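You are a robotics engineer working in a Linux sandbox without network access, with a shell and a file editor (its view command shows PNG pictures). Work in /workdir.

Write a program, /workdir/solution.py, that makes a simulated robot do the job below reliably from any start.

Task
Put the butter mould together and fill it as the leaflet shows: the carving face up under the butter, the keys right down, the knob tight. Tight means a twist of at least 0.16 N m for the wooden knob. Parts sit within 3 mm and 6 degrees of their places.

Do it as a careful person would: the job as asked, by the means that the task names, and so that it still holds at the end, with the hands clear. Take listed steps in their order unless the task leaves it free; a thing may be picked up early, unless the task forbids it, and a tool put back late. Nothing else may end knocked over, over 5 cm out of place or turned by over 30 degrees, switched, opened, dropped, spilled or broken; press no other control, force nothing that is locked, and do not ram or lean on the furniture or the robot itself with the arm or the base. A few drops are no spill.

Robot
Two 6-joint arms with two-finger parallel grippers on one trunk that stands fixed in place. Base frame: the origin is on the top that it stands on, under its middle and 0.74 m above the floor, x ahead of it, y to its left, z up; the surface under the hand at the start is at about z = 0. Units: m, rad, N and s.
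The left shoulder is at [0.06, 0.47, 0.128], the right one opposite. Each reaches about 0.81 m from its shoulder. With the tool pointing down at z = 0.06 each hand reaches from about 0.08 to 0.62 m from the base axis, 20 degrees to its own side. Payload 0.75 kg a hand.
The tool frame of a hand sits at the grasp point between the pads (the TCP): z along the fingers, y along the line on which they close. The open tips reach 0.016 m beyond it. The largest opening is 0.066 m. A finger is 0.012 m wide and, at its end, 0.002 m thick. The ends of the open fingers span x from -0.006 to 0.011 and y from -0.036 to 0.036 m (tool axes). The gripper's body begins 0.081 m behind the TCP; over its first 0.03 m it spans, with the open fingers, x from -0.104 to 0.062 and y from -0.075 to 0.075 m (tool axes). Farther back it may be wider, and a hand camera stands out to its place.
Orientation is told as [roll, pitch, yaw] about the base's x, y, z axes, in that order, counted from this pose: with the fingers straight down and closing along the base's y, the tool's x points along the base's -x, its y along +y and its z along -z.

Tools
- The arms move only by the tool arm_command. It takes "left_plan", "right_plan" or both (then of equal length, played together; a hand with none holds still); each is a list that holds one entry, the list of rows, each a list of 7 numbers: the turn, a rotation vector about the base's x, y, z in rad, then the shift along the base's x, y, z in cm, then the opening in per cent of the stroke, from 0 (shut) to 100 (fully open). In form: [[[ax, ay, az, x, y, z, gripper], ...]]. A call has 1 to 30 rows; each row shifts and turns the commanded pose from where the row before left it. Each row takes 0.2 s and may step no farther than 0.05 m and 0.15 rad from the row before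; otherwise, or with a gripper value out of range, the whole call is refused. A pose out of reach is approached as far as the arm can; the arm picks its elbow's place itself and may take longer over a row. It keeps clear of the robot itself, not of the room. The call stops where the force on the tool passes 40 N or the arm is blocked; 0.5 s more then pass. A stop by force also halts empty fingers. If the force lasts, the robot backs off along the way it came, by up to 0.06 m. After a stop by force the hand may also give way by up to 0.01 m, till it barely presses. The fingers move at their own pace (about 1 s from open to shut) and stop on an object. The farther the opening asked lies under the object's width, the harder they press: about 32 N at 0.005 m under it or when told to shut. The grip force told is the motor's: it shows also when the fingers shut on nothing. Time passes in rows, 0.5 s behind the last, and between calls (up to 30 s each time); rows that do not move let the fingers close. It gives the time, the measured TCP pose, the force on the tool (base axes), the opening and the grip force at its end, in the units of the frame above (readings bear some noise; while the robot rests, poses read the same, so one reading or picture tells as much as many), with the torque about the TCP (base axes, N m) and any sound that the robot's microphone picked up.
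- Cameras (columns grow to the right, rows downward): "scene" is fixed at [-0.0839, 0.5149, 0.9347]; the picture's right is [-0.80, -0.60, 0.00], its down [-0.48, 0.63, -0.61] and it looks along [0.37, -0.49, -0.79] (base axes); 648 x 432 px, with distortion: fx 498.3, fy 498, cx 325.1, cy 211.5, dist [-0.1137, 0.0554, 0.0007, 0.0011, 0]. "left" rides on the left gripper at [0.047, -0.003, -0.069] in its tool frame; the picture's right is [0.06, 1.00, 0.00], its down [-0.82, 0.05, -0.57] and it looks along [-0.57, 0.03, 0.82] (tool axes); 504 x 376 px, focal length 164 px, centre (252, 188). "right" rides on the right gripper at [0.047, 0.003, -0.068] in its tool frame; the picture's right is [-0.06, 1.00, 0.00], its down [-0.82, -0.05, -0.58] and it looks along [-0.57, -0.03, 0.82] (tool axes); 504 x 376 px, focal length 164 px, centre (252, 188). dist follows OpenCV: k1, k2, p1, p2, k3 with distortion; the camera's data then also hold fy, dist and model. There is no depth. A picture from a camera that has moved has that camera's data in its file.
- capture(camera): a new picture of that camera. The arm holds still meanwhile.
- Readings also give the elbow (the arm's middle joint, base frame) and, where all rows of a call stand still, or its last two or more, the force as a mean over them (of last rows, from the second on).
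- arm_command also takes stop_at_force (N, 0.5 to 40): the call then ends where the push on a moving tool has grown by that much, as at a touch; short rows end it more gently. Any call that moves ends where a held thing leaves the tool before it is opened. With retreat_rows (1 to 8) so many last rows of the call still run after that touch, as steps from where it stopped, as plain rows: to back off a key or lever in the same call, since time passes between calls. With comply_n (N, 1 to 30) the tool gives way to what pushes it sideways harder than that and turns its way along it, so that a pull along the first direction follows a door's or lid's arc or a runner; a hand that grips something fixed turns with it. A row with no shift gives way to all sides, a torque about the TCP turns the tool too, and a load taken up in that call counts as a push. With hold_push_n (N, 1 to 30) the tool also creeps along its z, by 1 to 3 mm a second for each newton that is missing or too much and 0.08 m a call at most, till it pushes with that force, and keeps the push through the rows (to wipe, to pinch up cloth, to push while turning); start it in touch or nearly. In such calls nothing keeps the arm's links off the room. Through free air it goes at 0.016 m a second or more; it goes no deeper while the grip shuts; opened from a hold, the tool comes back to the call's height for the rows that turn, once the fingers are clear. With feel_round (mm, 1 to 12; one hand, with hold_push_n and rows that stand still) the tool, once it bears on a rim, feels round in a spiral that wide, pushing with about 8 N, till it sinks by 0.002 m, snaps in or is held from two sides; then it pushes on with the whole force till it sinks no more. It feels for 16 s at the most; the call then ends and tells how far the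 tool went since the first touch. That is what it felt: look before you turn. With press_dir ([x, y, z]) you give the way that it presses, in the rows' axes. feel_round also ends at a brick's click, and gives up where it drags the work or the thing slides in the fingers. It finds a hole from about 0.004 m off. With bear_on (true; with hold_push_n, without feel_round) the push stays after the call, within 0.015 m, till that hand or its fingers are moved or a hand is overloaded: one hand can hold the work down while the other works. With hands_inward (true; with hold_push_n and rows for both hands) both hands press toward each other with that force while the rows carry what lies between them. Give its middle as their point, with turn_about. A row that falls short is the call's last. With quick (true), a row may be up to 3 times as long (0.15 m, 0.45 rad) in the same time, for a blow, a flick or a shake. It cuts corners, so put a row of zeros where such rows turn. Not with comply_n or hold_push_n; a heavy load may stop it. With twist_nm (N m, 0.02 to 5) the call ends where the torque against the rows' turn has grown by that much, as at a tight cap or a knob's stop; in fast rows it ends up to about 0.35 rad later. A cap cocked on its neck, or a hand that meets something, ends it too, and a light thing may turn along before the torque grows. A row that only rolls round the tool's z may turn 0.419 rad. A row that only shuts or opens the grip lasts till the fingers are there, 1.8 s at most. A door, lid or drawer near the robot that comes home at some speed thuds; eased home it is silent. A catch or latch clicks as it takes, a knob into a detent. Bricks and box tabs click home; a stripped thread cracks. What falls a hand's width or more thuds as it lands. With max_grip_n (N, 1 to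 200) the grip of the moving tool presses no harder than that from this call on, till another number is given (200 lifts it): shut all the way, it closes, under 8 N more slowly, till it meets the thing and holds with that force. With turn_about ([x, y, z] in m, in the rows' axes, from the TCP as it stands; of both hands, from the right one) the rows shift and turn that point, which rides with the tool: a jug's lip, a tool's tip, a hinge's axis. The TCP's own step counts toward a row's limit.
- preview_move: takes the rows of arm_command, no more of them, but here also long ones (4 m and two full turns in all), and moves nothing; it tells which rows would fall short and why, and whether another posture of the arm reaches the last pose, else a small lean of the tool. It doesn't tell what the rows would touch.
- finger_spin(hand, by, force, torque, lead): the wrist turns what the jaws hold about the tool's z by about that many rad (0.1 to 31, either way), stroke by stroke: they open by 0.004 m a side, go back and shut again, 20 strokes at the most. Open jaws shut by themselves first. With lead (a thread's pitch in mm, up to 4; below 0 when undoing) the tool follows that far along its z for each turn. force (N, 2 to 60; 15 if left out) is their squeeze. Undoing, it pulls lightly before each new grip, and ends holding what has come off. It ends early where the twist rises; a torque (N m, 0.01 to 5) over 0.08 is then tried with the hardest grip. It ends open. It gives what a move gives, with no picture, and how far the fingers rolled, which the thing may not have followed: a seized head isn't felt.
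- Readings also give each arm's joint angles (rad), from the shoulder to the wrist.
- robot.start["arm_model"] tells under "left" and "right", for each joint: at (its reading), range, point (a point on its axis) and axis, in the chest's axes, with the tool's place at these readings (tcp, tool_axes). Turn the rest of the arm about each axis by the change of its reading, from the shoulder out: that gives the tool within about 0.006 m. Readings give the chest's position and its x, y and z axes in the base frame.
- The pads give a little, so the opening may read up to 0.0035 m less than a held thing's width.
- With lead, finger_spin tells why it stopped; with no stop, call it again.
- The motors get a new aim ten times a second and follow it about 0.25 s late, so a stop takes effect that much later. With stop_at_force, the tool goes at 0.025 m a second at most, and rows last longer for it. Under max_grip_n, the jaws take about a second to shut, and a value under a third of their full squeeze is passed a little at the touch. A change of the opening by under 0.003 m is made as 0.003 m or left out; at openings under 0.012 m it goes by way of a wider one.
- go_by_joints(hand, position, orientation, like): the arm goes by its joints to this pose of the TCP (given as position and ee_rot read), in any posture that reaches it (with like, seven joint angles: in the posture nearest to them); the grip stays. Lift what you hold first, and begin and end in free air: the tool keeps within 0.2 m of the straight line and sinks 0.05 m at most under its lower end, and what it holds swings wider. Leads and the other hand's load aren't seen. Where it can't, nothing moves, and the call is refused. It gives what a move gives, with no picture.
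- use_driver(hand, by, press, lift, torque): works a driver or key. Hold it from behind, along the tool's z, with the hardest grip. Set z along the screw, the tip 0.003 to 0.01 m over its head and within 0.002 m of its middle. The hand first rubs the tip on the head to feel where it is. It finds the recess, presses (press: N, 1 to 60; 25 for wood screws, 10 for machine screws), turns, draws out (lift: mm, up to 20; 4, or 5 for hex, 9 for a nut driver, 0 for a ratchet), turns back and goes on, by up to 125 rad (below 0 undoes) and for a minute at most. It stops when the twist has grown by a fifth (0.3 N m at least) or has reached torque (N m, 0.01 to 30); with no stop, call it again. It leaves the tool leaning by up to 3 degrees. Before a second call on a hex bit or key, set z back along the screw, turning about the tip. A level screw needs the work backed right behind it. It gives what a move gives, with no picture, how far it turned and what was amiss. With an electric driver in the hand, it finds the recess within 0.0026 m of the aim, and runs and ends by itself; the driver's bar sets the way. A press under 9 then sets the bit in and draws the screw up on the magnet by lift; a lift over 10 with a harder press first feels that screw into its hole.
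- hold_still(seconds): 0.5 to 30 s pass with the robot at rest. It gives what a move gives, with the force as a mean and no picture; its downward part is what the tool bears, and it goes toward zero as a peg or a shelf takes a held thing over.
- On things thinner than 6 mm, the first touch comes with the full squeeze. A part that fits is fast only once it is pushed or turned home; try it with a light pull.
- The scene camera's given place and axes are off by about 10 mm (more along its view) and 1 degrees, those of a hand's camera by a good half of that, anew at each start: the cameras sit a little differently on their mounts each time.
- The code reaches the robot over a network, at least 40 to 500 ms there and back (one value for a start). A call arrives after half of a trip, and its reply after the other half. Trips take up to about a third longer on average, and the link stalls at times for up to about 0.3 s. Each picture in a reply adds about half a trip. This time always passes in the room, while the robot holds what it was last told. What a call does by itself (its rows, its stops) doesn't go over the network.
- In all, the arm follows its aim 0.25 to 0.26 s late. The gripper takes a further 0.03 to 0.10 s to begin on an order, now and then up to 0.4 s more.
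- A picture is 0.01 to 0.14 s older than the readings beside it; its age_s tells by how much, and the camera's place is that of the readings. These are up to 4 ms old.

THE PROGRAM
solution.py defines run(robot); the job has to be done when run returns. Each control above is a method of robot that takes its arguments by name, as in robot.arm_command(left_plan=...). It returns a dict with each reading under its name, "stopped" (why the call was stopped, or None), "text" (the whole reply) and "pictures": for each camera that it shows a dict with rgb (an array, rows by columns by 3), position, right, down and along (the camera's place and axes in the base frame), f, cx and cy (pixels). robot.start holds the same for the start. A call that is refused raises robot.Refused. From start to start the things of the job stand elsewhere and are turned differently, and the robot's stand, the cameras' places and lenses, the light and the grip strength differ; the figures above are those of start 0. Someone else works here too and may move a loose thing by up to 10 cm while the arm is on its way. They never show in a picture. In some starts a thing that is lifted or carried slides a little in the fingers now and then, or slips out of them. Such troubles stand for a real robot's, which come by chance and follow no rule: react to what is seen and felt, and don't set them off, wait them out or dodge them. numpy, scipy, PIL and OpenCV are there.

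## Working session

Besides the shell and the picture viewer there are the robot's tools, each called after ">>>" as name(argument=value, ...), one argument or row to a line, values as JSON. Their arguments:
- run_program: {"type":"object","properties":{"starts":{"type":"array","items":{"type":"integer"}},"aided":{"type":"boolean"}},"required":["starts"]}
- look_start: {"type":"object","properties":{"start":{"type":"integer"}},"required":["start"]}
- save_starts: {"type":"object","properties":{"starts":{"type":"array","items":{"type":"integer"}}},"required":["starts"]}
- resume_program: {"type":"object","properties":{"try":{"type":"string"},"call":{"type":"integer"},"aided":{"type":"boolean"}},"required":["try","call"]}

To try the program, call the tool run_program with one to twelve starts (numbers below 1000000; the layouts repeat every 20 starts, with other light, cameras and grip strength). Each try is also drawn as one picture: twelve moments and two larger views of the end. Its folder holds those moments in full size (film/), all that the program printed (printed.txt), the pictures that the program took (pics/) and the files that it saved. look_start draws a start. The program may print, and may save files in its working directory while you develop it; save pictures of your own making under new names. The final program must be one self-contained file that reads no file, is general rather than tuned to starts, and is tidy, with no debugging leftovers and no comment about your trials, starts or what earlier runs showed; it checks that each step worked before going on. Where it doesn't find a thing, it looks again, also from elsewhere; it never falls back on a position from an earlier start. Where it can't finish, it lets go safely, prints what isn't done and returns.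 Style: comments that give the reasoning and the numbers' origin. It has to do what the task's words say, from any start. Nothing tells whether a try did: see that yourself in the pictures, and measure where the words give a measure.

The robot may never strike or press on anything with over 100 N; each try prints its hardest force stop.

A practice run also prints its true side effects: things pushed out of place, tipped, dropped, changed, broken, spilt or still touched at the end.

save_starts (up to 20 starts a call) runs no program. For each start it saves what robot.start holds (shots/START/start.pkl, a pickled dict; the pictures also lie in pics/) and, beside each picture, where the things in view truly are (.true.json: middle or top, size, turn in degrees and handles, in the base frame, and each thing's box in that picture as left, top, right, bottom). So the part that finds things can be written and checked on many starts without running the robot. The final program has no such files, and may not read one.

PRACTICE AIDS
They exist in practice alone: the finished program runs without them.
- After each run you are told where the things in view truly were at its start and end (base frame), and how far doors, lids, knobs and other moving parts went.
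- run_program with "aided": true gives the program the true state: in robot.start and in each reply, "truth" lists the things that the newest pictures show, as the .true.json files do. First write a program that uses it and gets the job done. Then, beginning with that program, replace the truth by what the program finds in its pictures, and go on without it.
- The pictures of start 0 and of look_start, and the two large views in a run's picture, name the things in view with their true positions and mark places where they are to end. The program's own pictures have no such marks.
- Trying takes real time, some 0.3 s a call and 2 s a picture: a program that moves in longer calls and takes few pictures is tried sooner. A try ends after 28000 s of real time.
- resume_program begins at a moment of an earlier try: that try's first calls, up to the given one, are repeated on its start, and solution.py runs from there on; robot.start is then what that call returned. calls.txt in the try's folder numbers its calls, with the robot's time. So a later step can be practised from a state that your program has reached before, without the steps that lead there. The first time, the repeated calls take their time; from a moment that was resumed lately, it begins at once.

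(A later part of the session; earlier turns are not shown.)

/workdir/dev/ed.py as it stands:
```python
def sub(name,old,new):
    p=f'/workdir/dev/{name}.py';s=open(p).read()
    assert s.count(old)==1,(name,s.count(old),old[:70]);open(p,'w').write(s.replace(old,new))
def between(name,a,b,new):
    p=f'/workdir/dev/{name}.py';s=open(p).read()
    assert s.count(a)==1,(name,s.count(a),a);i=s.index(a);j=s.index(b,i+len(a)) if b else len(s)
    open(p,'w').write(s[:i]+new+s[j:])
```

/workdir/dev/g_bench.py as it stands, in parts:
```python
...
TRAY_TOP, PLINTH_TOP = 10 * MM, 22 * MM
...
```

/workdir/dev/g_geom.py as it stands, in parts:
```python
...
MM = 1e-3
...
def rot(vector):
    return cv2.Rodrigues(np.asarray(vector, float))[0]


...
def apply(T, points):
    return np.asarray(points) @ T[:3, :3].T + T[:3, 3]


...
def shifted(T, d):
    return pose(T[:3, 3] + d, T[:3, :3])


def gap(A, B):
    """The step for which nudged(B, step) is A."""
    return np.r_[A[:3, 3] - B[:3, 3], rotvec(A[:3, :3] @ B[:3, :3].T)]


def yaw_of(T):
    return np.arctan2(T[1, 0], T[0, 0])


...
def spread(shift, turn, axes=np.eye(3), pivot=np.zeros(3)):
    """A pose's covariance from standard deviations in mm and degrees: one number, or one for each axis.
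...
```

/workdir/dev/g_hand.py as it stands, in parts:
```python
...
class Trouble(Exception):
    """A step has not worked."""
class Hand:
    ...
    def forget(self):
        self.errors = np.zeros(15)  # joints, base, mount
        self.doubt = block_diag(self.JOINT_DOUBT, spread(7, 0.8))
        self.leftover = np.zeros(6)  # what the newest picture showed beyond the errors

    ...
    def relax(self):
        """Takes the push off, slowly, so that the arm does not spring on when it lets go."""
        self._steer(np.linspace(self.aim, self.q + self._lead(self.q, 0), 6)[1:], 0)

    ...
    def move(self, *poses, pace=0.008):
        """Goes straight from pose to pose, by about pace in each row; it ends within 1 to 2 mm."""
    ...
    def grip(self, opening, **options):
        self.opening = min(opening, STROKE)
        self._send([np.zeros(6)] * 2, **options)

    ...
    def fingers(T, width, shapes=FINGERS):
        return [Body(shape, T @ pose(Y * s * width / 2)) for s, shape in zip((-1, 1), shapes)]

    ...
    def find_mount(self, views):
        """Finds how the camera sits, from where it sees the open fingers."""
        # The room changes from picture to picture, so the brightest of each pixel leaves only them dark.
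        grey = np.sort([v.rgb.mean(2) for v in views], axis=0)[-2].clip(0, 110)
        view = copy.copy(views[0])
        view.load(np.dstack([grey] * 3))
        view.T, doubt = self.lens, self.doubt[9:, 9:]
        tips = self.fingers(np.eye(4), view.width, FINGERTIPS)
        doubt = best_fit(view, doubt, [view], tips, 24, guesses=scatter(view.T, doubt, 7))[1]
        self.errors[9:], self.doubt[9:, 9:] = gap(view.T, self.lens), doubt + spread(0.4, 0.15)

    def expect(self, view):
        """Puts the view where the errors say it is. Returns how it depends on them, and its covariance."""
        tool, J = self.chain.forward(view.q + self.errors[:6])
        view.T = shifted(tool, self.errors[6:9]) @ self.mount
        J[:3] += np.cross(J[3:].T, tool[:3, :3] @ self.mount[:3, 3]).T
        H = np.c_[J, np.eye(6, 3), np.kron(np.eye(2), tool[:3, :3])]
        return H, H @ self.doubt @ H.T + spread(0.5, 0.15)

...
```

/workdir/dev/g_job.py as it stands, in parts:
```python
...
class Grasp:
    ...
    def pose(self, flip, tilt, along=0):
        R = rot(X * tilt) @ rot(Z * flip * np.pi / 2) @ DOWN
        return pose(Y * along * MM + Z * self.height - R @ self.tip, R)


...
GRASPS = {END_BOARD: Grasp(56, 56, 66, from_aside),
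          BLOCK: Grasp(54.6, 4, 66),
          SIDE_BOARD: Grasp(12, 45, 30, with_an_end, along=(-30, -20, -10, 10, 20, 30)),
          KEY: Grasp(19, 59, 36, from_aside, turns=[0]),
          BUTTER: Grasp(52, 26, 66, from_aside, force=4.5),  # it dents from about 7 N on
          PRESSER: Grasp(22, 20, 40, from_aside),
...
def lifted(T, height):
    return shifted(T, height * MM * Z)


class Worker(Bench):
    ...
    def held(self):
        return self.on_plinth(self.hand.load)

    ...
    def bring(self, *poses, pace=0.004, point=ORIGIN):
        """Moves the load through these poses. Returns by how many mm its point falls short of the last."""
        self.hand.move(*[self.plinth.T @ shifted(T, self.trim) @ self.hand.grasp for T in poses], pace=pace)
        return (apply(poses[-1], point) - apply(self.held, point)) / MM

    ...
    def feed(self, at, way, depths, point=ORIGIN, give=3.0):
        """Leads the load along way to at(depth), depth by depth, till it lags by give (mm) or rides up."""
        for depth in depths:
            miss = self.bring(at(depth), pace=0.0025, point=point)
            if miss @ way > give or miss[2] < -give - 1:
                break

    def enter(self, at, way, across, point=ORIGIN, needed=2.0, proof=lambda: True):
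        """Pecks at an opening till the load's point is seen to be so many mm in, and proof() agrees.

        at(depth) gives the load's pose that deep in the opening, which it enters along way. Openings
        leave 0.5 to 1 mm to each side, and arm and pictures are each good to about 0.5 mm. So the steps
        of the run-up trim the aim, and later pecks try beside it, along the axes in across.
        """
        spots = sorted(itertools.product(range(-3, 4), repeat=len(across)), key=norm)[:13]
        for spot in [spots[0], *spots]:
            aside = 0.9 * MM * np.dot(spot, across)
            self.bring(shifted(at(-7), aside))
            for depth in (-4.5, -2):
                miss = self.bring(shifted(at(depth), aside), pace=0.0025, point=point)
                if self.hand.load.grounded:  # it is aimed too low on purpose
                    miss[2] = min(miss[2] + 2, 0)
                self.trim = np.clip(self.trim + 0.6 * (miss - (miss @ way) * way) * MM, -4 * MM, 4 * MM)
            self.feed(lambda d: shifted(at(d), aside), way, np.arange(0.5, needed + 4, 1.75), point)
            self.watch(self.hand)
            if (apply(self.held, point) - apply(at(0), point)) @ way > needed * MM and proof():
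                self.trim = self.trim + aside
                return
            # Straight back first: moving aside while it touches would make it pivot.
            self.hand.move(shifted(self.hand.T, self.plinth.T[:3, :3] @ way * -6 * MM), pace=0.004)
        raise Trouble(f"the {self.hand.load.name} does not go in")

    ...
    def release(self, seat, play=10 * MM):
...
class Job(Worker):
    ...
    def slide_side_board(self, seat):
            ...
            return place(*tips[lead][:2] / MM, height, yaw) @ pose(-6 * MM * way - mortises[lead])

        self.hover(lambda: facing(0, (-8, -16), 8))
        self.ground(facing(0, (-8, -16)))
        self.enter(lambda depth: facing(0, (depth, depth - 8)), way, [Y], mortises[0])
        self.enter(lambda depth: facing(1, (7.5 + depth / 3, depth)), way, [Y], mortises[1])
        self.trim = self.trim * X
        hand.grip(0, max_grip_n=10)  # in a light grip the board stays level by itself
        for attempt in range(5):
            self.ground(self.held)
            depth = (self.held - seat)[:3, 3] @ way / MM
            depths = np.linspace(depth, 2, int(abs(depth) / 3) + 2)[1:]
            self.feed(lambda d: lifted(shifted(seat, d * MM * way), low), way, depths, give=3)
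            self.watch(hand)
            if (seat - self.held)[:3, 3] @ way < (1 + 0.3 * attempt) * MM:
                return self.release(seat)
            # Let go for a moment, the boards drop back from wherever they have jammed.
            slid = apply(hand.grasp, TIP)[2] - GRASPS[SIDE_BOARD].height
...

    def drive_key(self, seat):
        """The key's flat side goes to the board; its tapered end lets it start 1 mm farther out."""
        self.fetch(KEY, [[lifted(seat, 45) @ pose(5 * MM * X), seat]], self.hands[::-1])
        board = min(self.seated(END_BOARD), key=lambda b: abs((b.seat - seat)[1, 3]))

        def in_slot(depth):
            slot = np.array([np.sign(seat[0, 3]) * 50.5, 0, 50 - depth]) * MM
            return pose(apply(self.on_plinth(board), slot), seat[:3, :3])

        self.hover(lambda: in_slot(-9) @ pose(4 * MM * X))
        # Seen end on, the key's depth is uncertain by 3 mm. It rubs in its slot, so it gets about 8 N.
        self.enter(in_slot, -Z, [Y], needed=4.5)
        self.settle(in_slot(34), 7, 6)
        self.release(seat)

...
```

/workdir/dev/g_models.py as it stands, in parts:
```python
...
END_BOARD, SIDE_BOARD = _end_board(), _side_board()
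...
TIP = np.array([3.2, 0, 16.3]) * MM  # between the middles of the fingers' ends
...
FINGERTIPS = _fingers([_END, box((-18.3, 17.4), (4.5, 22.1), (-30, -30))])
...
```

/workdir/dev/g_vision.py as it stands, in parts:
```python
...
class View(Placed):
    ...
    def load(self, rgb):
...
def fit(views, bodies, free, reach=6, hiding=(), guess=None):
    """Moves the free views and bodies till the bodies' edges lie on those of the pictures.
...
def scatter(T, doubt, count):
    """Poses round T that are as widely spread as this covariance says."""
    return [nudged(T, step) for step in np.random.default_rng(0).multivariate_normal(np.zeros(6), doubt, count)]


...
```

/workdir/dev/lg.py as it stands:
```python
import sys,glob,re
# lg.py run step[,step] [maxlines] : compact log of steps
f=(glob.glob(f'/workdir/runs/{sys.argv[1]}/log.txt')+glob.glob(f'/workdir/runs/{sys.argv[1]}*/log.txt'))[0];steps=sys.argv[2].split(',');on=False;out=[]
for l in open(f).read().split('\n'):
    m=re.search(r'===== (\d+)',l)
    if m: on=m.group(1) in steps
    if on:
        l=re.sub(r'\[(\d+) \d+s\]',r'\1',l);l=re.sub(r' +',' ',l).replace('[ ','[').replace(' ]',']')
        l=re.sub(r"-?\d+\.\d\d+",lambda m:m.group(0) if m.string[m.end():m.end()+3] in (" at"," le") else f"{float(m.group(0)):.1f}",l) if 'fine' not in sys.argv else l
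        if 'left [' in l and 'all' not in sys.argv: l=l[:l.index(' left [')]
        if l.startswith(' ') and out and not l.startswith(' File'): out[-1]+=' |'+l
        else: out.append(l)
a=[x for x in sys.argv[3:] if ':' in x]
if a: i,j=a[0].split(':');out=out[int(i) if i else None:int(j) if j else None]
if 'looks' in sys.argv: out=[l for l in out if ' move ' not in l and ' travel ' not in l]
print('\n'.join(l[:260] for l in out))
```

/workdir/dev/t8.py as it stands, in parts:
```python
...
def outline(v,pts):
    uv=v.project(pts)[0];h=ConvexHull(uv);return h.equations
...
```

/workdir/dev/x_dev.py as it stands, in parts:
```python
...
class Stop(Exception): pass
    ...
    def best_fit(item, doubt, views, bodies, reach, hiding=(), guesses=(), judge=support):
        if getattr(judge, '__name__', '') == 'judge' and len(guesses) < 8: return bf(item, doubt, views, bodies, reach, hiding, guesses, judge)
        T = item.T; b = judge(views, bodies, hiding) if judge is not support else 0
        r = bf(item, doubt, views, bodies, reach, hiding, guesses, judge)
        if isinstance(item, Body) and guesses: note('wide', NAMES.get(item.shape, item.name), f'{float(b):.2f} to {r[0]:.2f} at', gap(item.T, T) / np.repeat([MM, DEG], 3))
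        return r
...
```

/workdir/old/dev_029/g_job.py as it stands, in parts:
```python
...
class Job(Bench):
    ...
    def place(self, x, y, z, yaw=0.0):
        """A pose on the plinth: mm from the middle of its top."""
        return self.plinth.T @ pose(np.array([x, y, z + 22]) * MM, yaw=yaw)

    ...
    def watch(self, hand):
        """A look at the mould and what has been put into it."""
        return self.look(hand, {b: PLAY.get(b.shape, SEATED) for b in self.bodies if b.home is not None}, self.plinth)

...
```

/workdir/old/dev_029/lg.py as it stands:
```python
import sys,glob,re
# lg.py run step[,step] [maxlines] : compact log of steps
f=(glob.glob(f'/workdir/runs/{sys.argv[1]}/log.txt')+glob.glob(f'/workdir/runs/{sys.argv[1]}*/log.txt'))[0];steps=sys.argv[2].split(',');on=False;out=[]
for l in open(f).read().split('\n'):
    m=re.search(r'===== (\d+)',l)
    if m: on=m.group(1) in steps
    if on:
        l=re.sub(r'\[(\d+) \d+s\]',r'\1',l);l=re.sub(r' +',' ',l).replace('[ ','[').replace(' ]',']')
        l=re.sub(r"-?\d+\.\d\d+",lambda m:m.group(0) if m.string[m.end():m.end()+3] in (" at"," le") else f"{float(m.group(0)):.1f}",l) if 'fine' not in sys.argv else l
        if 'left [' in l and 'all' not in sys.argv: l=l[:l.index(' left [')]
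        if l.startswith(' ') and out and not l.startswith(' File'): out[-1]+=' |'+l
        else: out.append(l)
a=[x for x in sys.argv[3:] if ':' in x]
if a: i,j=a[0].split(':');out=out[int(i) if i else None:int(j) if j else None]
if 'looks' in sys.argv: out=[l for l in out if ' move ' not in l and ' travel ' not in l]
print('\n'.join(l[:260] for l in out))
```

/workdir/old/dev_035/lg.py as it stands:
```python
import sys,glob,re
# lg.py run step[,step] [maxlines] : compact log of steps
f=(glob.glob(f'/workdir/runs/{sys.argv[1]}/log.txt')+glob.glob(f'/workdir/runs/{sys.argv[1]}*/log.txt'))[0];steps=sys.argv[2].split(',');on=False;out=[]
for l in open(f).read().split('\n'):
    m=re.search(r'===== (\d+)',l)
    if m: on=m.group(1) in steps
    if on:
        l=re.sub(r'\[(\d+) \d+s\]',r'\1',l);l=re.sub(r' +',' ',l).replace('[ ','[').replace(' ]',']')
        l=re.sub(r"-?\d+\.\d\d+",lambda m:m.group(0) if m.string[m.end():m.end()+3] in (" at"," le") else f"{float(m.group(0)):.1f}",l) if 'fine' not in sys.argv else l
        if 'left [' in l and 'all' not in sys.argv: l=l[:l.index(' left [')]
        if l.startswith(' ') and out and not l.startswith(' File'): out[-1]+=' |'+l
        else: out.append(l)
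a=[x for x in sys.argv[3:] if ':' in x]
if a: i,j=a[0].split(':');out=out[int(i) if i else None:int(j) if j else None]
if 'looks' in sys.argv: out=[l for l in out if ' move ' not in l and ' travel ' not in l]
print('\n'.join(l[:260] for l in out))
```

```bash
cd /workdir; sed -n 72,229p dev/g_vision.py; sed -n 1,52p dev/x_dev.py; cat dev/lk.py dev/ms.py dev/sb.py
```

```text
            if len(keep):
                keep = keep[~other.hides(eye, apply(T, s.points[index[keep]]))]
        self.index, self.uv = index[keep], uv[keep]
        self.local = s.points[self.index]
        self.normal = unit(step[keep] @ np.array([[0.0, 1], [-1, 0]]))
        self.outline = (front1 != front2)[self.index]

    def __len__(self):
        return len(self.index)

    def search(self, reach):
        """Notes up to four places across each edge point where the picture has an edge."""
        offsets = np.arange(-reach - 1, reach + 1.1, 0.5)
        uv = self.uv[:, None] + offsets[:, None] * self.normal[:, None]
        c = self.view.contrast(uv)(self.normal[:, :1], self.normal[:, 1:])
        before, peak, after = c[:, :-2], c[:, 1:-1], c[:, 2:]
        is_peak = (peak > before) & (peak >= after) & self.view.shows(uv[:, 1:-1], np.ones(peak.shape))
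        place = offsets[1:-1] + 0.25 * (after - before) / np.maximum(2 * peak - before - after, 1e-6)
        # Grain and noise give slopes of 1 to 2 grey levels a pixel, true edges 4 and more.
        weight = is_peak * peak ** 2 / (peak ** 2 + 4.0 ** 2) * (1 + peak / 20)
        best = np.argsort(-weight, axis=1)[:, :4]
        self.found, self.weight = (np.take_along_axis(a, best, 1) for a in (place, weight))

    def misses(self, sigma):
        """For each point: how far (px) the picture's edge lies off, and how surely it is that edge."""
        world = apply(self.body.T, self.local)
        uv, depth = self.view.project(world)
        off = self.found - ((uv - self.uv) * self.normal).sum(1)[:, None]
        share = self.weight * np.exp(-0.5 * (off / sigma) ** 2)
        total = share.sum(1) + 1e-9
        # How the point moves along its normal as it is shifted in the base frame.
        lean = -((uv - self.view.centre) * self.normal).sum(1)
        slope = np.c_[self.view.f * self.normal, lean] / depth[:, None] @ self.view.T[:3, :3].T
        return (share * off).sum(1) / total, total / (total + 0.2), slope, world


def evidence(views, bodies, hiding=()):
    """The bodies' edge points in view, and for each how surely the picture has an edge within about a pixel."""
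    points, sure = [np.zeros((0, 3))], [np.zeros(0)]
    for view in views:
        for body in bodies:
            edges = Edges(view, body, [o for o in (*bodies, *hiding) if o is not body])
            if len(edges):
                edges.search(2)
                points.append(apply(body.T, edges.local))
                sure.append(edges.misses(0.8)[1])
    return np.vstack(points), np.concatenate(sure)


def matches(views, bodies, hiding=()):
    return evidence(views, bodies, hiding)[1]


def support(views, bodies, hiding=(), few=10):
    """The share of edge points that match. A few prove nothing, so as many misses are added."""
    sure = matches(views, bodies, hiding)
    return float(sure.sum() / (len(sure) + few))


def fit(views, bodies, free, reach=6, hiding=(), guess=None):
    """Moves the free views and bodies till the bodies' edges lie on those of the pictures.

    free maps each to the covariance of its present pose. reach is how far off (px) the edges may
    lie. guess may map some to another pose to set out from. Returns the new covariances.
    """
    slot = {item: slice(6 * i, 6 * i + 6) for i, item in enumerate(free)}
    start = {item: copy.copy(item) for item in free}
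    prior = block_diag(*map(np.linalg.inv, free.values()))
    for item, T in (guess or {}).items():
        item.T = T
    for reach in np.geomspace(max(reach, 2), 2, int(np.log2(max(reach, 2)) + 0.5)):
        seen = [Edges(v, b, [o for o in (*bodies, *hiding) if o is not b], max(2.5, reach / 2))
                for v in views for b in bodies if v in free or b in free or b.carrier in free]
        seen = [e for e in seen if len(e)]
        for e in seen:
            e.search(reach)
        for sigma in np.geomspace(reach / 2, max(0.5, reach / 5), 4).repeat(2):
            H = prior.copy()
            g = prior @ np.concatenate([gap(start[item].T, item.T) for item in free])
            for e in seen:
                off, sure, slope, world = e.misses(sigma)
                J = np.zeros((len(e), len(prior)))
                for item, sign in ((e.body, 1), (e.body.carrier, 1), (e.view, -1)):
                    if item in slot:
                        J[:, slot[item]] = sign * np.c_[slope, np.cross(world - item.T[:3, 3], slope)]
                # Neighbouring points share their errors, so each counts as twice as noisy.
                weighted = J.T * (sure / (2 * sigma) ** 2)
                H += weighted @ J
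                g += weighted @ off
            step = np.linalg.solve(H, g)
            for item in free:
                item.T = nudged(item.T, step[slot[item]])
    covariance = np.linalg.inv(H)
    return {item: covariance[slot[item], slot[item]] for item in free}


def best_fit(item, doubt, views, bodies, reach, hiding=(), guesses=(), judge=support):
    """Fits one view or body from its present pose and from each guess. Returns its score and covariance."""
    start, tries = item.T, []
    for T in (start, *guesses):
        item.T = start
        after = fit(views, bodies, {item: doubt}, reach, hiding, {item: T})[item]
        tries.append((judge(views, bodies, hiding), item.T, after))
    score, item.T, after = max(tries, key=first)
    return score, after


def scatter(T, doubt, count):
    """Poses round T that are as widely spread as this covariance says."""
    return [nudged(T, step) for step in np.random.default_rng(0).multivariate_normal(np.zeros(6), doubt, count)]


def likely_poses(shape, views, centre, radius, rest, yaws, count, known=()):
    """The best poses of a shape within radius of centre, by how its level rims match edges.

    They differ from the pose rest by a level shift and a yaw. The pictures are laid onto the level of
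    each rim, where only things of that height line up in all. The places of known bodies are left out.
    """
    cell, turns = 2 * MM, 12
    points, steps = apply(rest, shape.points), shape.steps @ rest[:3, :3].T
    is_rim = (np.abs(shape.n1 @ rest[2, :3]) > 0.6) != (np.abs(shape.n2 @ rest[2, :3]) > 0.6)
    is_mark = (shape.n1 == shape.n2).all(1)
    rim = np.flatnonzero((is_rim | is_mark) & (np.abs(steps[:, 2]) < 1e-6))
    rim = rim[::max(1, len(rim) // 150)]
    margin = int(np.linalg.norm(points[:, :2], axis=1).max() / cell) + 2
    inner = int(radius / cell)
    axis = np.arange(-inner - margin, inner + margin + 1) * cell
    evidence = {}
    for level in np.unique(points[rim, 2].round(4)):
        ground = np.dstack(np.broadcast_arrays(centre[0] + axis[:, None], centre[1] + axis, level))
        total, weight = np.full((turns, *ground.shape[:2]), 0.1, np.float32), 1.0
        for view in views:
            uv, depth = view.project(ground)
            shown = cv2.erode(view.shows(uv, depth).astype(np.uint8), np.ones((5, 5)))
            along_x, along_y = ((view.project(ground + d * MM)[0] - uv).astype(np.float32) for d in (X, Y))
            weight, contrast = weight + shown, view.contrast(uv)
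            for k, angle in enumerate(np.arange(turns) * np.pi / turns):
                way = float(np.cos(angle)) * along_x + float(np.sin(angle)) * along_y
                c = contrast(way[..., 1], -way[..., 0])
                total[k] += cv2.dilate(c ** 2 / (c ** 2 + 6.0 ** 2), np.ones((3, 3))) * shown
        # Clutter has edges of all directions, so those that stand out from the others count most.
        evidence[level] = ((total - 0.5 * total.mean(0)) / weight).astype(np.float32)
    scores = np.zeros((len(yaws), 2 * inner + 1, 2 * inner + 1), np.float32)
    for score, yaw in zip(scores, yaws):
        for point, step in zip(apply(pose(yaw=yaw), points[rim]), steps[rim]):
            k = round((np.arctan2(step[1], step[0]) + yaw) * turns / np.pi) % turns
            i, j = margin + np.round(point[:2] / cell).astype(int)
            score += evidence[point[2].round(4)][k, i:i + len(score), j:j + len(score)]
    places = ground[margin:-margin, margin:-margin] * [1, 1, 0]
    for body in known:
        depth = body.depth(places.reshape(-1, 3) + Z * (points[:, 2].min() + 16 * MM))
        scores[:, depth.reshape(scores.shape[1:]) > -5 * MM] = -np.inf
    poses = []
    for _ in range(count):
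        k, i, j = np.unravel_index(scores.argmax(), scores.shape)
        poses.append(pose(places[i, j], yaw=yaws[k]) @ rest)
        scores[:, max(i - 5, 0):i + 6, max(j - 5, 0):j + 6] = -np.inf
    return poses
# ---- development shim: logs, checkpoints
import pickle, io, os, time, traceback, json
CFG = json.load(open('/workdir/dev/cfg.json')) if os.path.exists('/workdir/dev/cfg.json') else {}
np.set_printoptions(linewidth=200, suppress=True, precision=2)
LOG = dict(views=[], lines=[], calls=0, truth=None, t=0, label='')
def note(*a):
    LOG['lines'].append(f"[{LOG['calls']} {LOG['t']:.0f}s] " + ' '.join(str(x) for x in a))
class Proxy:
    def __init__(s, robot): s.r = robot; s.start = robot.start; s.Refused = robot.Refused
    def __getattr__(s, name):
        def call(**k):
            try: r = getattr(s.r, name)(**k)
            except s.r.Refused as e: note('REFUSED', name, e); raise
            if LOG['calls'] > CFG.get('calls', 1100): raise Stop
            LOG['calls'] += 1; LOG['t'] = r.get('t', LOG['t']); LOG['reply'] = r
            if r.get('truth') is not None and name == 'capture': _moved(r['truth']); LOG['truth'] = r['truth']
            if r.get('stopped'): note('STOPPED', name, r['stopped'])
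            if r.get('sound') or 'ound' in r.get('text', '').replace('round', ''): note('SOUND', r.get('sound'), [l for l in r['text'].split('\n') if 'ound' in l])
            if name not in ('arm_command', 'capture', 'go_by_joints'): note(name, k, r['text'][:700].replace('\n', ' | '))
            return r
        return call
SEEN = []
def _moved(truth):
    new = [t for t in truth if not any(t['name'] == o['name'] and norm(np.array(t['centre']) - o['centre']) < 0.0025 and abs(wrap(t['yaw'] - o['yaw'], 360)) < 3 and abs(t['tilt'] - o['tilt']) < 3 for o in SEEN)]
    if new and LOG['label'] != 'survey' and SEEN: note('   true', *[f"{t['name'].split()[-2]} {t['centre']} {t['yaw']} {t['tilt']};" for t in new])
    SEEN.extend(new)
def _names(): return {id(v): k for k, v in globals().items() if isinstance(v, (Shape, type)) and k[0] != '_' and (isinstance(v, Shape) or v.__module__ == __name__)}
def dumps(o):
    N = _names(); f = io.BytesIO()
    class P(pickle.Pickler):
        def persistent_id(s, x): return 'ROBOT' if isinstance(x, Proxy) else N.get(id(x))
    P(f).dump(o); return f.getvalue()
def loads(b, robot=None):
    class U(pickle.Unpickler):
        def persistent_load(s, k): return robot if k == 'ROBOT' else globals()[k]
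    return U(io.BytesIO(b)).load()
def rel(job, T):
    A = inv(job.plinth.T) @ T; R = A[:3, :3]
    if R[0, 0] < 0: R = R @ rot(Z * np.pi)
    return f'{A[:3, 3] / MM - [0, 0, 22]} {rotvec(R) / DEG}'
def wrap_method(cls, name, after, before=None):
    f = getattr(cls, name)
    def g(s, *a, **k):
        if before: before(s, *a, **k)
        try: r = f(s, *a, **k)
        except Trouble:
            if name in ('watch', 'check_loose'): after(s, None, *a, **k)
            raise
        after(s, r, *a, **k); return r
    setattr(cls, name, g)
def keep(job, hand, view, tag=''):
    B = job.bodies
import subprocess,sys,re
# compact log: only load/true/bring essentials
o=subprocess.run(['python3','/workdir/dev/lg.py',*sys.argv[1:],'fine'],capture_output=True,text=True).stdout if 0 else None
import glob
f=glob.glob(f'/workdir/runs/{sys.argv[1]}/log.txt')[0];steps=sys.argv[2].split(',');on=False;out=[]
for l in open(f).read().split('\n'):
    m=re.search(r'===== (\d+)',l)
    if m: on=m.group(1) in steps
    if not on: continue
    l=re.sub(r'\[(\d+) \d+s\]',r'\1',l);l=re.sub(r' +',' ',l).replace('[ ','[').replace(' ]',']')
    if ' true ' not in l: l=re.sub(r"-?\d+\.\d\d+",lambda m:m.group(0) if m.string[m.end():m.end()+3] in (" at"," le"," to") else f"{float(m.group(0)):.1f}",l)
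    else: l=re.sub(r'\[(.*?)\]',lambda m:'['+' '.join(str(round(float(x)*1000)) for x in m.group(1).split(','))+']',l)
    if ' left [' in l: l=l[:l.index(' left [')]
    l=re.sub(r'\.0\b|\.(?=[ \]])','',l).replace('-0 ','0 ').replace('-0]','0]')
    if l.startswith(' load'): l=' '+l.split()[1]+' '+l[l.index('tips'):] if 'load' not in sys.argv else l
    if l.startswith(' ') and l.split()[0] in ('en','si','ke','ca','bu','pr','kn') and not ('parts' in sys.argv or l.split()[0] in sys.argv): continue
    if 'bring' in l: l=re.sub(r' now .*trim',' tr',l).replace('bring miss','b') if 'now' not in sys.argv else l
    if l.startswith(' ') and out and not l.startswith(' File'): out[-1]+=' |'+l
    else: out.append(l)
a=[x for x in sys.argv[3:] if ':' in x]
if 'looks' in sys.argv: out=[l for l in out if ' move ' not in l and ' travel ' not in l and ' b [' not in l]
if a: i,j=a[0].split(':');out=out[int(i) if i else None:int(j) if j else None]
print('\n'.join(l[:260] for l in out))
exec(open('/workdir/dev/holdset.py').read())
# ms.py scale crop|- [both|raw] run:idx,idx run:idx ...
sc=float(sys.argv[1]);crop=tuple(map(int,sys.argv[2].split(','))) if ',' in sys.argv[2] else None;ims=[];lab=[]
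for a in sys.argv[3:]:
    if ':' not in a: continue
    r,idx=a.split(':');E=loads(open(rundir(r)+'/views.pkl','rb').read())
    for i in map(int,idx.split(',')):
        v=mkview(E[i]);finger_blind(v)
        if 'both' in sys.argv: ims.append(overlay(v,[],sc,crop));lab.append('')
        ims.append(overlay(v,[] if 'raw' in sys.argv else v.bodies,sc,crop));lab.append(f"{r} {i} {v.e['label']}")
c=max(1,min(len(ims),int(2000//ims[0].shape[1])));c-=c%2 if 'both' in sys.argv and c>1 else 0
grid(ims,cols=c,labels=lab)
import re,sys,glob
# per side-board step: the lags along the way, pecks, regrips, plinth shift
for f in sorted(sum([glob.glob(f'/workdir/runs/{a}*/log.txt') for a in sys.argv[1:]],[])):
    L=open(f).read();parts=re.split(r'===== (\d+) (.*)',L)
    for i in range(1,len(parts),3):
        if parts[i+1]!='side board': continue
        t=parts[i+2];o=''
        for l in t.split('\n'):
            m=re.search(r'bring miss \[(.*?)\] now \[(.*?)\]',l)
            if m:
                a=list(map(float,m.group(1).split()));b=list(map(float,m.group(2).split()))
                if b[2]<3: o+=f' {-a[0]*(1 if b[0]>0 else -1):.0f}'
            elif 'look#' in l and o: o+='|'
            elif 'entered' in l: o+=' E'
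            elif 'relax' in l: o+=' R'
            elif 'TROUBLE' in l: o+=' !'
        M=re.findall(r'mould [\d.]+ at \[(.*?)\]',t)
        print(f.split('/')[-2][-7:],parts[i],o.replace('-0','0').replace(' ','')[:170],'plinth',' '.join(f'{float(b)-float(a):.1f}' for a,b in zip(M[0].split(),M[-1].split())) if M else '')
```

```bash
cd /workdir; export OMP_NUM_THREADS=1 OPENBLAS_NUM_THREADS=1; cp -r dev old/dev_036 2>/dev/null; python3 dev/sb.py 036; python3 dev/lk.py 036_start24 4 0:70 now
```

```text
start22 4 2|1111221|E1011121|E1|0112120113|R|| plinth 0.2 -0.4 -0.1
start22 5 0|1234|133224|-1233|2335|1333|22333|1233|123234|! plinth -1.5 -0.7 0.6
start22 7 -1|1323222|E-11323|-1222232|E-2|1212121123|R0|2|R|| plinth 1.7 -0.5 -0.5
start24 4 01123|-201023|-211123|-300124|-1211121|E0222233|E1|2222121322|R|| plinth -0.6 0.2 -0.2
start24 5 0|1344|23434|02324|0235|2244|13433|0224|13333|! plinth -0.7 0.6 0.2
start24 7 0|2333|1334|2324|2344|0133|1113234|-3013|122134|! plinth -0.9 -0.1 0.2
start24 9 -1|02333|-1134|13123|12333|-1133|0243|-1123|222234|! plinth -0.9 0.2 0.3
start24 11 -1|0346|4544|23334|1344|23334|23434|0243|2233|! plinth -1.0 0.2 0.4
start24 13 -2|-1244|23323|02424|1233|0123|1223|02234|112224|! plinth -1.3 0.3 0.2
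start24 15 -1|0244|1333223|E1232233|E-1|134|R-1|23|R-1|3|R-1|23|R-1|24|R!0 plinth 0.4 0.9 0.1
start24 17 -1|0233|1233|1233|2233|13323|1244|22233|133234|! plinth -1.5 0.2 0.3
start24 19 -1|0232322|E1021233|E-1|123|R0|35|R-2|25|R-1|34|R0|34|R!0 plinth 0.5 2.4 0.1
start24 21 -1|1124|3333|023334|1123|-11234|123224|-20224|121224|! plinth -0.2 0.9 0.1
start26 4 0|0213|1223|0224|0214|0357|0213|0464|-20124|! plinth -0.4 0.5 0.1
start26 6 1|0203223|E-1111222|E0|1211121223|R|| plinth 0.0 0.2 -0.2
start26 7 0|2222112|E-1111221|E-1|2212131223|R|| plinth -0.1 0.3 0.1
start27 4 -1|0120222|E-2001211|E1|1021101113|R|| plinth -1.2 -0.1 -0.1
start27 5 -1|0222322|-1333332|E0223213|E-1|23|R-1|22232223|R-1|23|R-1|2|R|| plinth -0.3 -0.1 -0.3
start28 4 0|11-123|-2111312|E-3-101211|E1|14|R-1|14|R-1|03|R0|12333|R0|01|R|| plinth -0.2 0.2 -0.2
start28 5 0|12033|-123223|-213333|-2133|13333|14233|023224|132234|! plinth -0.2 0.4 0.2
start28 7 -1|0101-112|E-2011121|E0|1-111211213|R|| plinth 0.5 -0.3 -0.1
start29 4 0|0122223|-2121222|E-1112222|E1|333|R1|14|R1|224|R0|23|R0|24|R!-1 plinth 2.5 -1.9 -1.0
start29 6 1|1121011|E-2000001|E-1|0101101101|R|| plinth -0.7 -0.6 0.0
start29 7 1|2123223|E1223221|E0|213|R0|0124|R0|12223|R|| plinth 1.2 -1.2 0.4
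start30 4 0|0112123|E-1120233|E-1|0010122113|R|| plinth -0.5 0.3 0.0
start30 5 0|1222112|E0221222|E-1|23|R-1|23|R0|223|R-1|23|R-1|1223|R!-1 plinth 0.1 -0.0 0.0
start30 7 0|1112122|E0122222|E-1|22331233|R-1|223|R|| plinth 0.3 0.3 0.1
start31 4 22234|-1113322|E132133|1220134|1314|2111201|E1|03|R1|3|R1|2222324|R1|234|R1|34|R!-1 plinth -1.0 -0.8 0.4
start31 6 -1|0113322|E1212223|E0|3|R1|3|R0|24|R0|2302224|R0|14|R!-2 plinth -0.2 0.1 0.1
start31 8 -1|1212333|E1122133|112233|2232301|E0|3233|R0|34|R0|4|R0|23|R0|224|R!-2 plinth 0.0 0.2 0.1
start31 10 1|100-10-10|E111-1-1-10|E1|02114|R0|4|R0|14|R0|3|R0|3|R!-2 plinth -0.1 -0.2 0.1
start31 12 -1|-1-1-10-2-10|E-2-101132|E1|25|R0|-1225|R1|24|R1|14|R0|3|R!-3 plinth -1.8 0.7 -0.1
start31 14 -1|-1101101|E00-10112|0-1-20-1-11|E0|03|R0|03|R0|4|R0|24|R0|34|R!-1 plinth -1.1 0.8 0.3
start31 16 -1|10-10001|E00-11233|0-101133|E1|3|R1|225|R0|3|R1|3|R0|3|R!-2 plinth -0.6 -0.7 -0.3
start31 18 0|1000001|E01-1-2-1-1-1|E1|034|R1|3|R0|4|R0|33|R0|4|R!-1 plinth -1.1 -2.5 -0.3
start31 20 -2|00-200-2-1|E0-2-2-2-2-2-3|E1|23|R1|4|R0|336|R0|3|R0|23|R!-7 plinth -2.8 -0.2 0.6
start34 4 -121223|-3-11224|-2011234|-112224|-110113|-4-11124|-1100121|E01-1-2-1-20|E1|-213|R1|0122111|R|| plinth -2.9 3.2 1.0
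start34 5 4|43334|1523|1345|4544|3314|2443|1455|2445|! plinth 0.1 0.2 -0.2
start34 7 1|2434|0344|3445|2425|2554|23334|-1134|2435|! plinth 0.1 0.3 -0.0
start34 9 0|1324|0233|12323|0113212|E022233|0212234|2234|313323|-2112334|-1121222|E-1|23|R-1|36|R0|1223313|R0|333|R|| plinth 1.5 -2.2 0.4
start38 4 1|020124|-301335|-1212112|E-2000121|E0|0311011011|R|| plinth -1.1 1.1 0.1
start38 5 -2|-12233|0222222|E1-1-1010-1|E-1|-11224|R-1|1222223|R|| plinth 0.3 -0.5 -0.1
start56 4 0|1212211|E-1012121|E2|32100221213|R|| plinth 0.3 0.3 -0.2
start56 5 0|1212322|E0121232|1222122|E-1|2333132222|R|| plinth -0.2 0.4 0.2
137 ===== 4 side board
137 plan left side board 1 0 z [0 -0.1 -1] x [0 1 -0.1]
137 plan left side board 1 0 z [0 -0.1 -1] x [0 1 -0.1]
139 travel l off [0.7 -1.7 0.2] [-0.1 -0.5 0.1] q2 2.4 tw 0 w 29.9
140 look#50 0.79 | side board 0.84 at [-73.4 366.1 -11] [0.2 -0.4 0.1]
141 move l off [-0.1 0.3 -0.8] [0.1 -0.2 0.2] q2 2.4 tw 0 w 29.9
142 look#51 0.80 | side board 0.83 at [-73.6 366.8 -9.8] [0.8 -0.7 0.1]
143 move l off [1.2 0.3 0.3] [-0.1 -0.2 0] q2 2.5 tw 0 w 29.9
144 grip 0 -> 11 32.6
145 move l off [-1.2 0 -0.5] [0 -0.1 -0.1] q2 2.4 tw 0 w 11
146 true side [261 380 76] -90 1;
146 look#52 0.79 | 0.81 tips [0.8 30.4 44.7] [-5.2 0.6 -0.1]
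147 travel l off [3.4 -2.7 66.3] [-4.7 -4.6 0.1] q2 0.9 tw 0 w 11
148 true side [418 14 145] -86 7;
148 look#53 0.76 | 0.78 tips [0.8 30.4 44.7] [-5.2 0.5 -0.1] | mould 0.77 at [0.8 -0.8 0.1] | now [85 -2.6 94.6] [-5.1 -4.2 4.1]
149 bring miss [0.1 -0.8 1.1] now [81.4 1.6 26.9] [0.1 -0.2 4] trim [0 0 0]
150 true side [417 15 77] -86 1;
150 look#54 0.79 | 0.80 tips [0.8 30.4 44.7] [-5.2 0.5 -0.1] | mould 0.78 at [1.1 -1 0.3] | now [81.6 1.3 26.4] [0.1 -0.1 4]
151 bring miss [0.6 0.1 3.4] now [81.2 0.7 4.6] [0.1 0.1 4.2] trim [0 0 0]
152 true side [416 15 55] -86 1;
152 look#55 0.76 | 0.78 tips [0.8 30.4 44.7] [-5.2 0.5 -0.1] | mould 0.75 at [1 -1 0.2] | now [81 0.8 4.5] [0.1 0 4.3]
153 bring miss [0.2 1.7 -7.1] now [81.4 -1 3.1] [-0.6 -0.5 4.3] trim [0 0 0]
154 look#56 0.75 | 0.75 tips [0.4 30.9 47.5] [-5.9 0.1 -0.2] | mould 0.74 at [0.9 -1.1 0.3] | now [81.6 -0.8 0] [0 0 4.4]
155 bring miss [0.2 0.7 -1.9] now [80.5 0.1 0.4] [-0.3 -0.2 4.3] trim [0 0 0]
156 bring miss [-0.7 0.6 -1.6] now [79.3 0.2 0.4] [-0.3 -0.2 4.7] trim [0 0 0]
157 bring miss [-1.3 -0.3 -1.5] now [77.1 1 0.4] [-0.3 -0.4 4.3] trim [0 0.3 0]
158 bring miss [-2.2 -0.4 -1.6] now [75.8 1.2 0.4] [-0.2 -0.3 4.5] trim [0 0.1 0]
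159 bring miss [-3.1 -0.7 -1.6] now [74.9 1.5 0.4] [-0.2 -0.4 4.5] trim [0 0.1 0]
160 true side [410 16 53] -85 0;
160 look#57 0.74 | 0.78 tips [0.3 30.6 47.5] [-5.9 0.1 -0.1] | mould 0.76 at [1 -1.1 0.2] | now [74.8 1.8 0] [-0.3 -0.5 4.6]
161 move l off [-3.1 -2.8 0.2] [-0.2 -0.1 -0.2] q2 1 tw 0.1 w 11
162 bring miss [2.4 2.2 -1.6] now [78.2 -1.3 0.1] [-0.4 0.2 4.3] trim [0 0.1 0]
163 bring miss [0.3 1.1 -1] now [77.9 -0.3 -0.2] [-0.3 -0.2 4.3] trim [0 0.1 0]
164 bring miss [-1.4 0 -1.1] now [77.2 0.9 -0.1] [-0.3 -0.3 4.4] trim [0 0.8 0]
165 bring miss [-0.2 -0.8 -1.2] now [73.2 1.6 -0.2] [-0.1 -0.3 4.1] trim [0 0.8 0]
166 bring miss [-1.7 -0.8 -0.9] now [72.8 1.6 -0.2] [-0.4 -0.5 4.1] trim [0 0.8 0]
167 bring miss [-3.2 -0.9 -1] now [72.7 1.7 -0.1] [-0.4 -0.5 4.1] trim [0 0.8 0]
168 look#58 0.75 | 0.76 tips [0.3 30.6 47.5] [-5.9 0.1 -0.1] | mould 0.74 at [1.3 -1.1 0.3] | now [72.5 1.7 0.1] [-0.3 -0.3 4.1]
169 move l off [-4.4 -0.9 0.1] [0.1 0.1 -0.3] q2 1 tw 0 w 11
170 bring miss [1.5 1 -1.6] now [79 -1 0.1] [-0.1 0 4.3] trim [0 0.8 0]
171 bring miss [-0.9 1.2 -1.3] now [78.8 -1.3 0.3] [-0.4 -0.1 4.2] trim [0 0.8 0]
172 bring miss [-1 -0.7 -1.5] now [76.4 0.6 0.4] [-0.4 -0.4 4.3] trim [0 1.5 0]
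173 bring miss [-0.9 -1.5 -1.4] now [74.3 1.4 0] [-0.1 -0.1 4.7] trim [0 1.1 0]
174 bring miss [-2.1 -1.6 -1.4] now [73.6 1.5 0.1] [-0.2 -0.3 4.6] trim [0 1.1 0]
175 bring miss [-3.2 -1.6 -1.3] now [72.8 1.6 0.2] [-0.4 -0.5 4.5] trim [0 1.1 0]
176 look#59 0.73 | 0.75 tips [0.3 30.6 47.5] [-5.9 0.1 -0.1] | mould 0.73 at [1.2 -1.1 0.3] | now [72.7 1.9 0.1] [-0.3 -0.6 4.4]
177 move l off [-2.6 -0.6 0] [-0.1 0 -0.2] q2 1.1 tw 0.1 w 11
178 bring miss [3.4 0.7 -1.2] now [77.1 1.6 -0.3] [-0.3 -0.2 4] trim [0 1.1 0]
179 bring miss [0.4 0.7 -0.8] now [77.2 1.6 -0.3] [-0.3 -0.2 3.9] trim [0 1.1 0]
180 bring miss [-0.4 -0.9 -1] now [75.9 3.1 -0.3] [-0.2 -0.1 4.4] trim [0 1.5 0]
181 bring miss [-1.5 -1.5 -0.8] now [74.7 3.8 -0.5] [-0.2 -0.3 4.5] trim [0 1 0]
182 bring miss [-2.1 -2.1 -1.1] now [73.4 4.4 -0.2] [-0.2 -0.3 4.4] trim [0 1 0]
183 bring miss [-3.8 -2.5 -1] now [73.3 4.7 -0.3] [-0.2 -0.5 4.4] trim [0 1 0]
184 true side [408 20 53] -85 0;
184 look#60 0.73 | 0.74 tips [0.3 30.6 47.5] [-5.9 0.1 -0.1] | mould 0.75 at [1.1 -0.8 0.2] | now [73.5 4.8 -0.2] [-0.2 -0.3 4.4]
185 move l off [-3 -1.2 0.1] [-0.1 0 -0.1] q2 1.1 tw 0 w 11
186 bring miss [1.1 -0.9 -1.1] now [79.3 0.4 -0.4] [0 0 4.2] trim [0 1 0]
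187 bring miss [-1.6 -0.7 -1] now [79.4 0.2 -0.3] [-0.1 -0.2 4.2] trim [0 1 0]
188 bring miss [-1.1 0 -0.9] now [76.5 -0.5 -0.3] [-0.2 -0.3 4.2] trim [0 0.6 0]
189 bring miss [-1.1 -1 -1.2] now [74.3 0.5 -0.1] [-0.2 -0.1 4.6] trim [0 0.6 0]
190 bring miss [-1.4 -0.7 -1] now [72.9 0.2 -0.2] [-0.3 -0.2 4.6] trim [0 0.6 0]
191 bring miss [-2.4 -0.6 -0.8] now [72.1 0.1 -0.4] [-0.3 -0.3 4.7] trim [0 0.6 0]
192 bring miss [-1.2 -1.9 -0.8] now [69 1.4 -0.6] [-0.1 -0.1 4.5] trim [0 0.6 0]
193 true side [404 16 53] -85 0;
193 look#61 0.74 | 0.76 tips [0.3 30.6 47.5] [-5.9 0.1 -0.1] | mould 0.74 at [1 -0.8 0.3] | now [69 1.2 -0.2] [0 -0.2 4.4]
193 entered [0 -1.2 0]
194 bring miss [0.1 0.6 -1.4] now [70.4 -0.3 -0.1] [0 0 6.2] trim [0 -1.2 0]
195 bring miss [-1.8 0.8 -1.6] now [70.2 -0.5 0] [-0.1 0 5.9] trim [0 -1.2 0]
196 bring miss [-1.8 1.2 -1.5] now [68.6 -0.9 -0.2] [-0.2 -0.2 5] trim [0 -0.7 0]
197 bring miss [-1.9 0.5 -1.6] now [67 -0.3 -0.1] [-0.1 -0.1 4.3] trim [0 0 0]
```

```bash
cd /workdir; export OMP_NUM_THREADS=1 OPENBLAS_NUM_THREADS=1; cat dev/ed.py; cat > /tmp/e1.py <<'EOF'
exec(open('/workdir/dev/ed.py').read())
# A
sub('g_job','''                if self.hand.load.grounded:  # it is aimed too low on purpose
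                    miss[2] = min(miss[2] + 2, 0)
                self.trim = np.clip(self.trim + 0.6 * (miss - (miss @ way) * way) * MM, -4 * MM, 4 * MM)
''','''                if self.hand.load.grounded:  # it is aimed too low on purpose, and friction holds it back
                    miss[2] = min(miss[2] + 2, 0)
                else:
                    miss -= (miss @ way) * way
                self.trim = np.clip(self.trim + 0.6 * miss * MM, -4 * MM, 4 * MM)
''')
between('g_job','''        for attempt in range(5):
            self.ground(self.held)''','''    def drive_key''','''        stalls = 0
        while stalls < 6:
            self.ground(self.held)
            # 18 mm at a time, in case the whole mould slides along.
            left = (seat - self.held)[:3, 3] @ way / MM
            depths = np.linspace(-left, min(18 - left, 1), 7 if left > 8 else 4)[1:]
            self.feed(lambda depth: lifted(shifted(seat, depth * MM * way), low), way, depths)
            self.watch(hand)
            before, left = left, (seat - self.held)[:3, 3] @ way / MM
            if left < 1 + 0.2 * stalls:
                return self.release(seat)
            if before - left < 6:  # let go for a moment, the boards drop back from wherever they have jammed
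                stalls += 1
                slid = apply(hand.grasp, TIP)[2] - GRASPS[SIDE_BOARD].height
                hand.relax()
                hand.grip(hand.width + 8 * MM)
                hand.move(shifted(hand.T, -slid * Z))
                hand.grip(0)
        raise Trouble("the side board does not slide home")

    def ground(self, T):
        """Presses the load onto the plinth at T: it turns level in the fingers, and its height is known."""
        hand = self.hand
        self.bring(place(*T[:2, 3] / MM, -4, yaw_of(T)))
        tips = apply(hand.grasp, TIP)
        T = self.held @ pose(tips, rot(X * -np.arctan2(*self.held[2, 1:3]))) @ pose(-tips)
        T[2, 3] = PLINTH_TOP
        hand.load.T, hand.load.grounded = self.plinth.T @ T, True
        self.watch(hand)

''')
# B
between('g_hand','''        grey = np.sort([v.rgb.mean(2) for v in views]''','''    def expect''','''        grey = np.dstack([np.sort([v.rgb.mean(2) for v in views], axis=0)[-2]] * 3)
        view, doubt = copy.copy(views[0]), self.doubt[9:, 9:]
        view.T, tips = self.lens, self.fingers(np.eye(4), view.width, FINGERTIPS)
        # At first all dark greys count as one, or the fingers' cut-outs could be taken for their outline.
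        view.load(grey.clip(70, 110))
        best_fit(view, doubt, [view], tips, 32, guesses=scatter(view.T, doubt, 24))
        view.load(grey.clip(0, 110))
        rough, view.T = view.T, self.lens
        doubt = fit([view], tips, {view: doubt}, 3, guess={view: rough})[view]
        self.errors[9:], self.doubt[9:, 9:] = gap(view.T, self.lens), doubt + spread(0.4, 0.15)

''')
sub('g_hand','spread(7, 0.8)','spread(8, 0.8)')
# F
sub('g_job','force=4.5','force=5.5')
EOF
python3 /tmp/e1.py; grep -n "ground\b" -A8 dev/g_job.py | sed -n 1,5p; python3 dev/lk.py 036_start28 15,16,17,18 looks | cut -c1-220 | head -70
```

```text
def sub(name,old,new):
    p=f'/workdir/dev/{name}.py';s=open(p).read()
    assert s.count(old)==1,(name,s.count(old),old[:70]);open(p,'w').write(s.replace(old,new))
def between(name,a,b,new):
    p=f'/workdir/dev/{name}.py';s=open(p).read()
    assert s.count(a)==1,(name,s.count(a),a);i=s.index(a);j=s.index(b,i+len(a)) if b else len(s)
    open(p,'w').write(s[:i]+new+s[j:])
391:        self.ground(facing(0, (-8, -16)))
392-        self.enter(lambda depth: facing(0, (depth, depth - 8)), way, [Y], mortises[0])
393-        self.enter(lambda depth: facing(1, (7.5 + depth / 3, depth)), way, [Y], mortises[1])
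394-        self.trim = self.trim * X
395-        hand.grip(0, max_grip_n=10)  # in a light grip the board stays level by itself
616 ===== 15 search
618 true wooden [151 79 16] 21 65;
618 look#167 0.80
620 look#168 0.79
623 look#169 0.78
623 locate knob True 0.62 at [-183.8 60.8 -27.6] [0.5 0 4.3] 3
623 ===== 16 review
625 look#170 0.77 | mould 0.81 at [1.3 -0.4 -0.1]
625 ===== 17 knob
625 plan left knob 0.6 0 z [0 0 -1] x [0 1 0]
628 look#171 0.70 | knob 0.36 at [-184.8 60.4 -27.5] [0.5 -0.1 4.7]
628 TROUBLE the knob is not where it was
629 grip 61 -> 61 0
631 ===== 18 search
633 look#172 0.76
635 look#173 0.80
638 look#174 0.81
638 locate knob True 0.54 at [-186 65.5 -26.8] [0.6 0.2 1.5] 3
```

```bash
cd /workdir; export OMP_NUM_THREADS=1 OPENBLAS_NUM_THREADS=1; python3 dev/lk.py 036_start28 14 looks | cut -c1-240 | tail -22; python3 dev/ms.py 1.3 - raw 036_start28:164,165,166,167,168,171
```

```text
586 plan right knob 0 0 z [0 0 -1] x [0 1 0]
589 look#158 0.78 | knob 0.78 at [119.8 -282.1 -13] [-0.1 0.1 2.4]
591 look#159 0.74 | knob 0.80 at [119.8 -282 -13] [-0.1 0.1 2.4]
593 grip 0 -> 34.2 33.3
595 true wooden [454 -268 60] -52 0;
595 look#160 0.71 | 0.80 tips [-0.1 3.4 22.2] [0.3 -0.2 0.1]
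597 true wooden [197 21 158] -10 13;
597 look#161 0.75 | 0.71 tips [-0.1 3.4 22.2] [0.3 -0.2 0.1] | mould 0.73 at [0.5 -0.3 -0.1] | now [-136.7 9.8 119.3] [10.4 -8.1 44.8]
599 true wooden [199 15 45] -10 0;
599 look#162 0.72 | 0.69 tips [-0.1 3.4 22.1] [0.3 -0.2 0.1] | mould 0.74 at [0.9 -0.5 0] | now [-135.7 0.3 5.4] [0 0.3 45]
601 true wooden [200 15 25] -10 0;
601 look#163 0.69 | 0.65 tips [-0.1 3.4 22.1] [0.3 -0.2 0.1] | mould 0.72 at [0.8 -0.3 0.1] | now [-135.5 0.9 -14.1] [0.2 0 44.7]
605 true wooden [200 15 17] -10 1;
605 look#164 0.70 | 0.64 tips [-0.1 3.4 22.1] [0.3 -0.2 0.1]
606 relax r [-0.1 1.4 -0.2]
607 grip 52 -> 52.2 0.1
609 look#165 0.76 | knob 0.60 at [-135.3 2.5 -22.1] [0.5 -0.6 44.8]
609 plan left knob 0.5 0 z [0 0 -1] x [0 1 0]
613 true wooden [147 78 16] 22 67;
613 look#166 0.74 | knob 0.23 at [-132.2 3.2 -22] [0.5 -0.5 44.8]
613 TROUBLE the knob is not where it was
614 grip 61 -> 60.8 0.2
```

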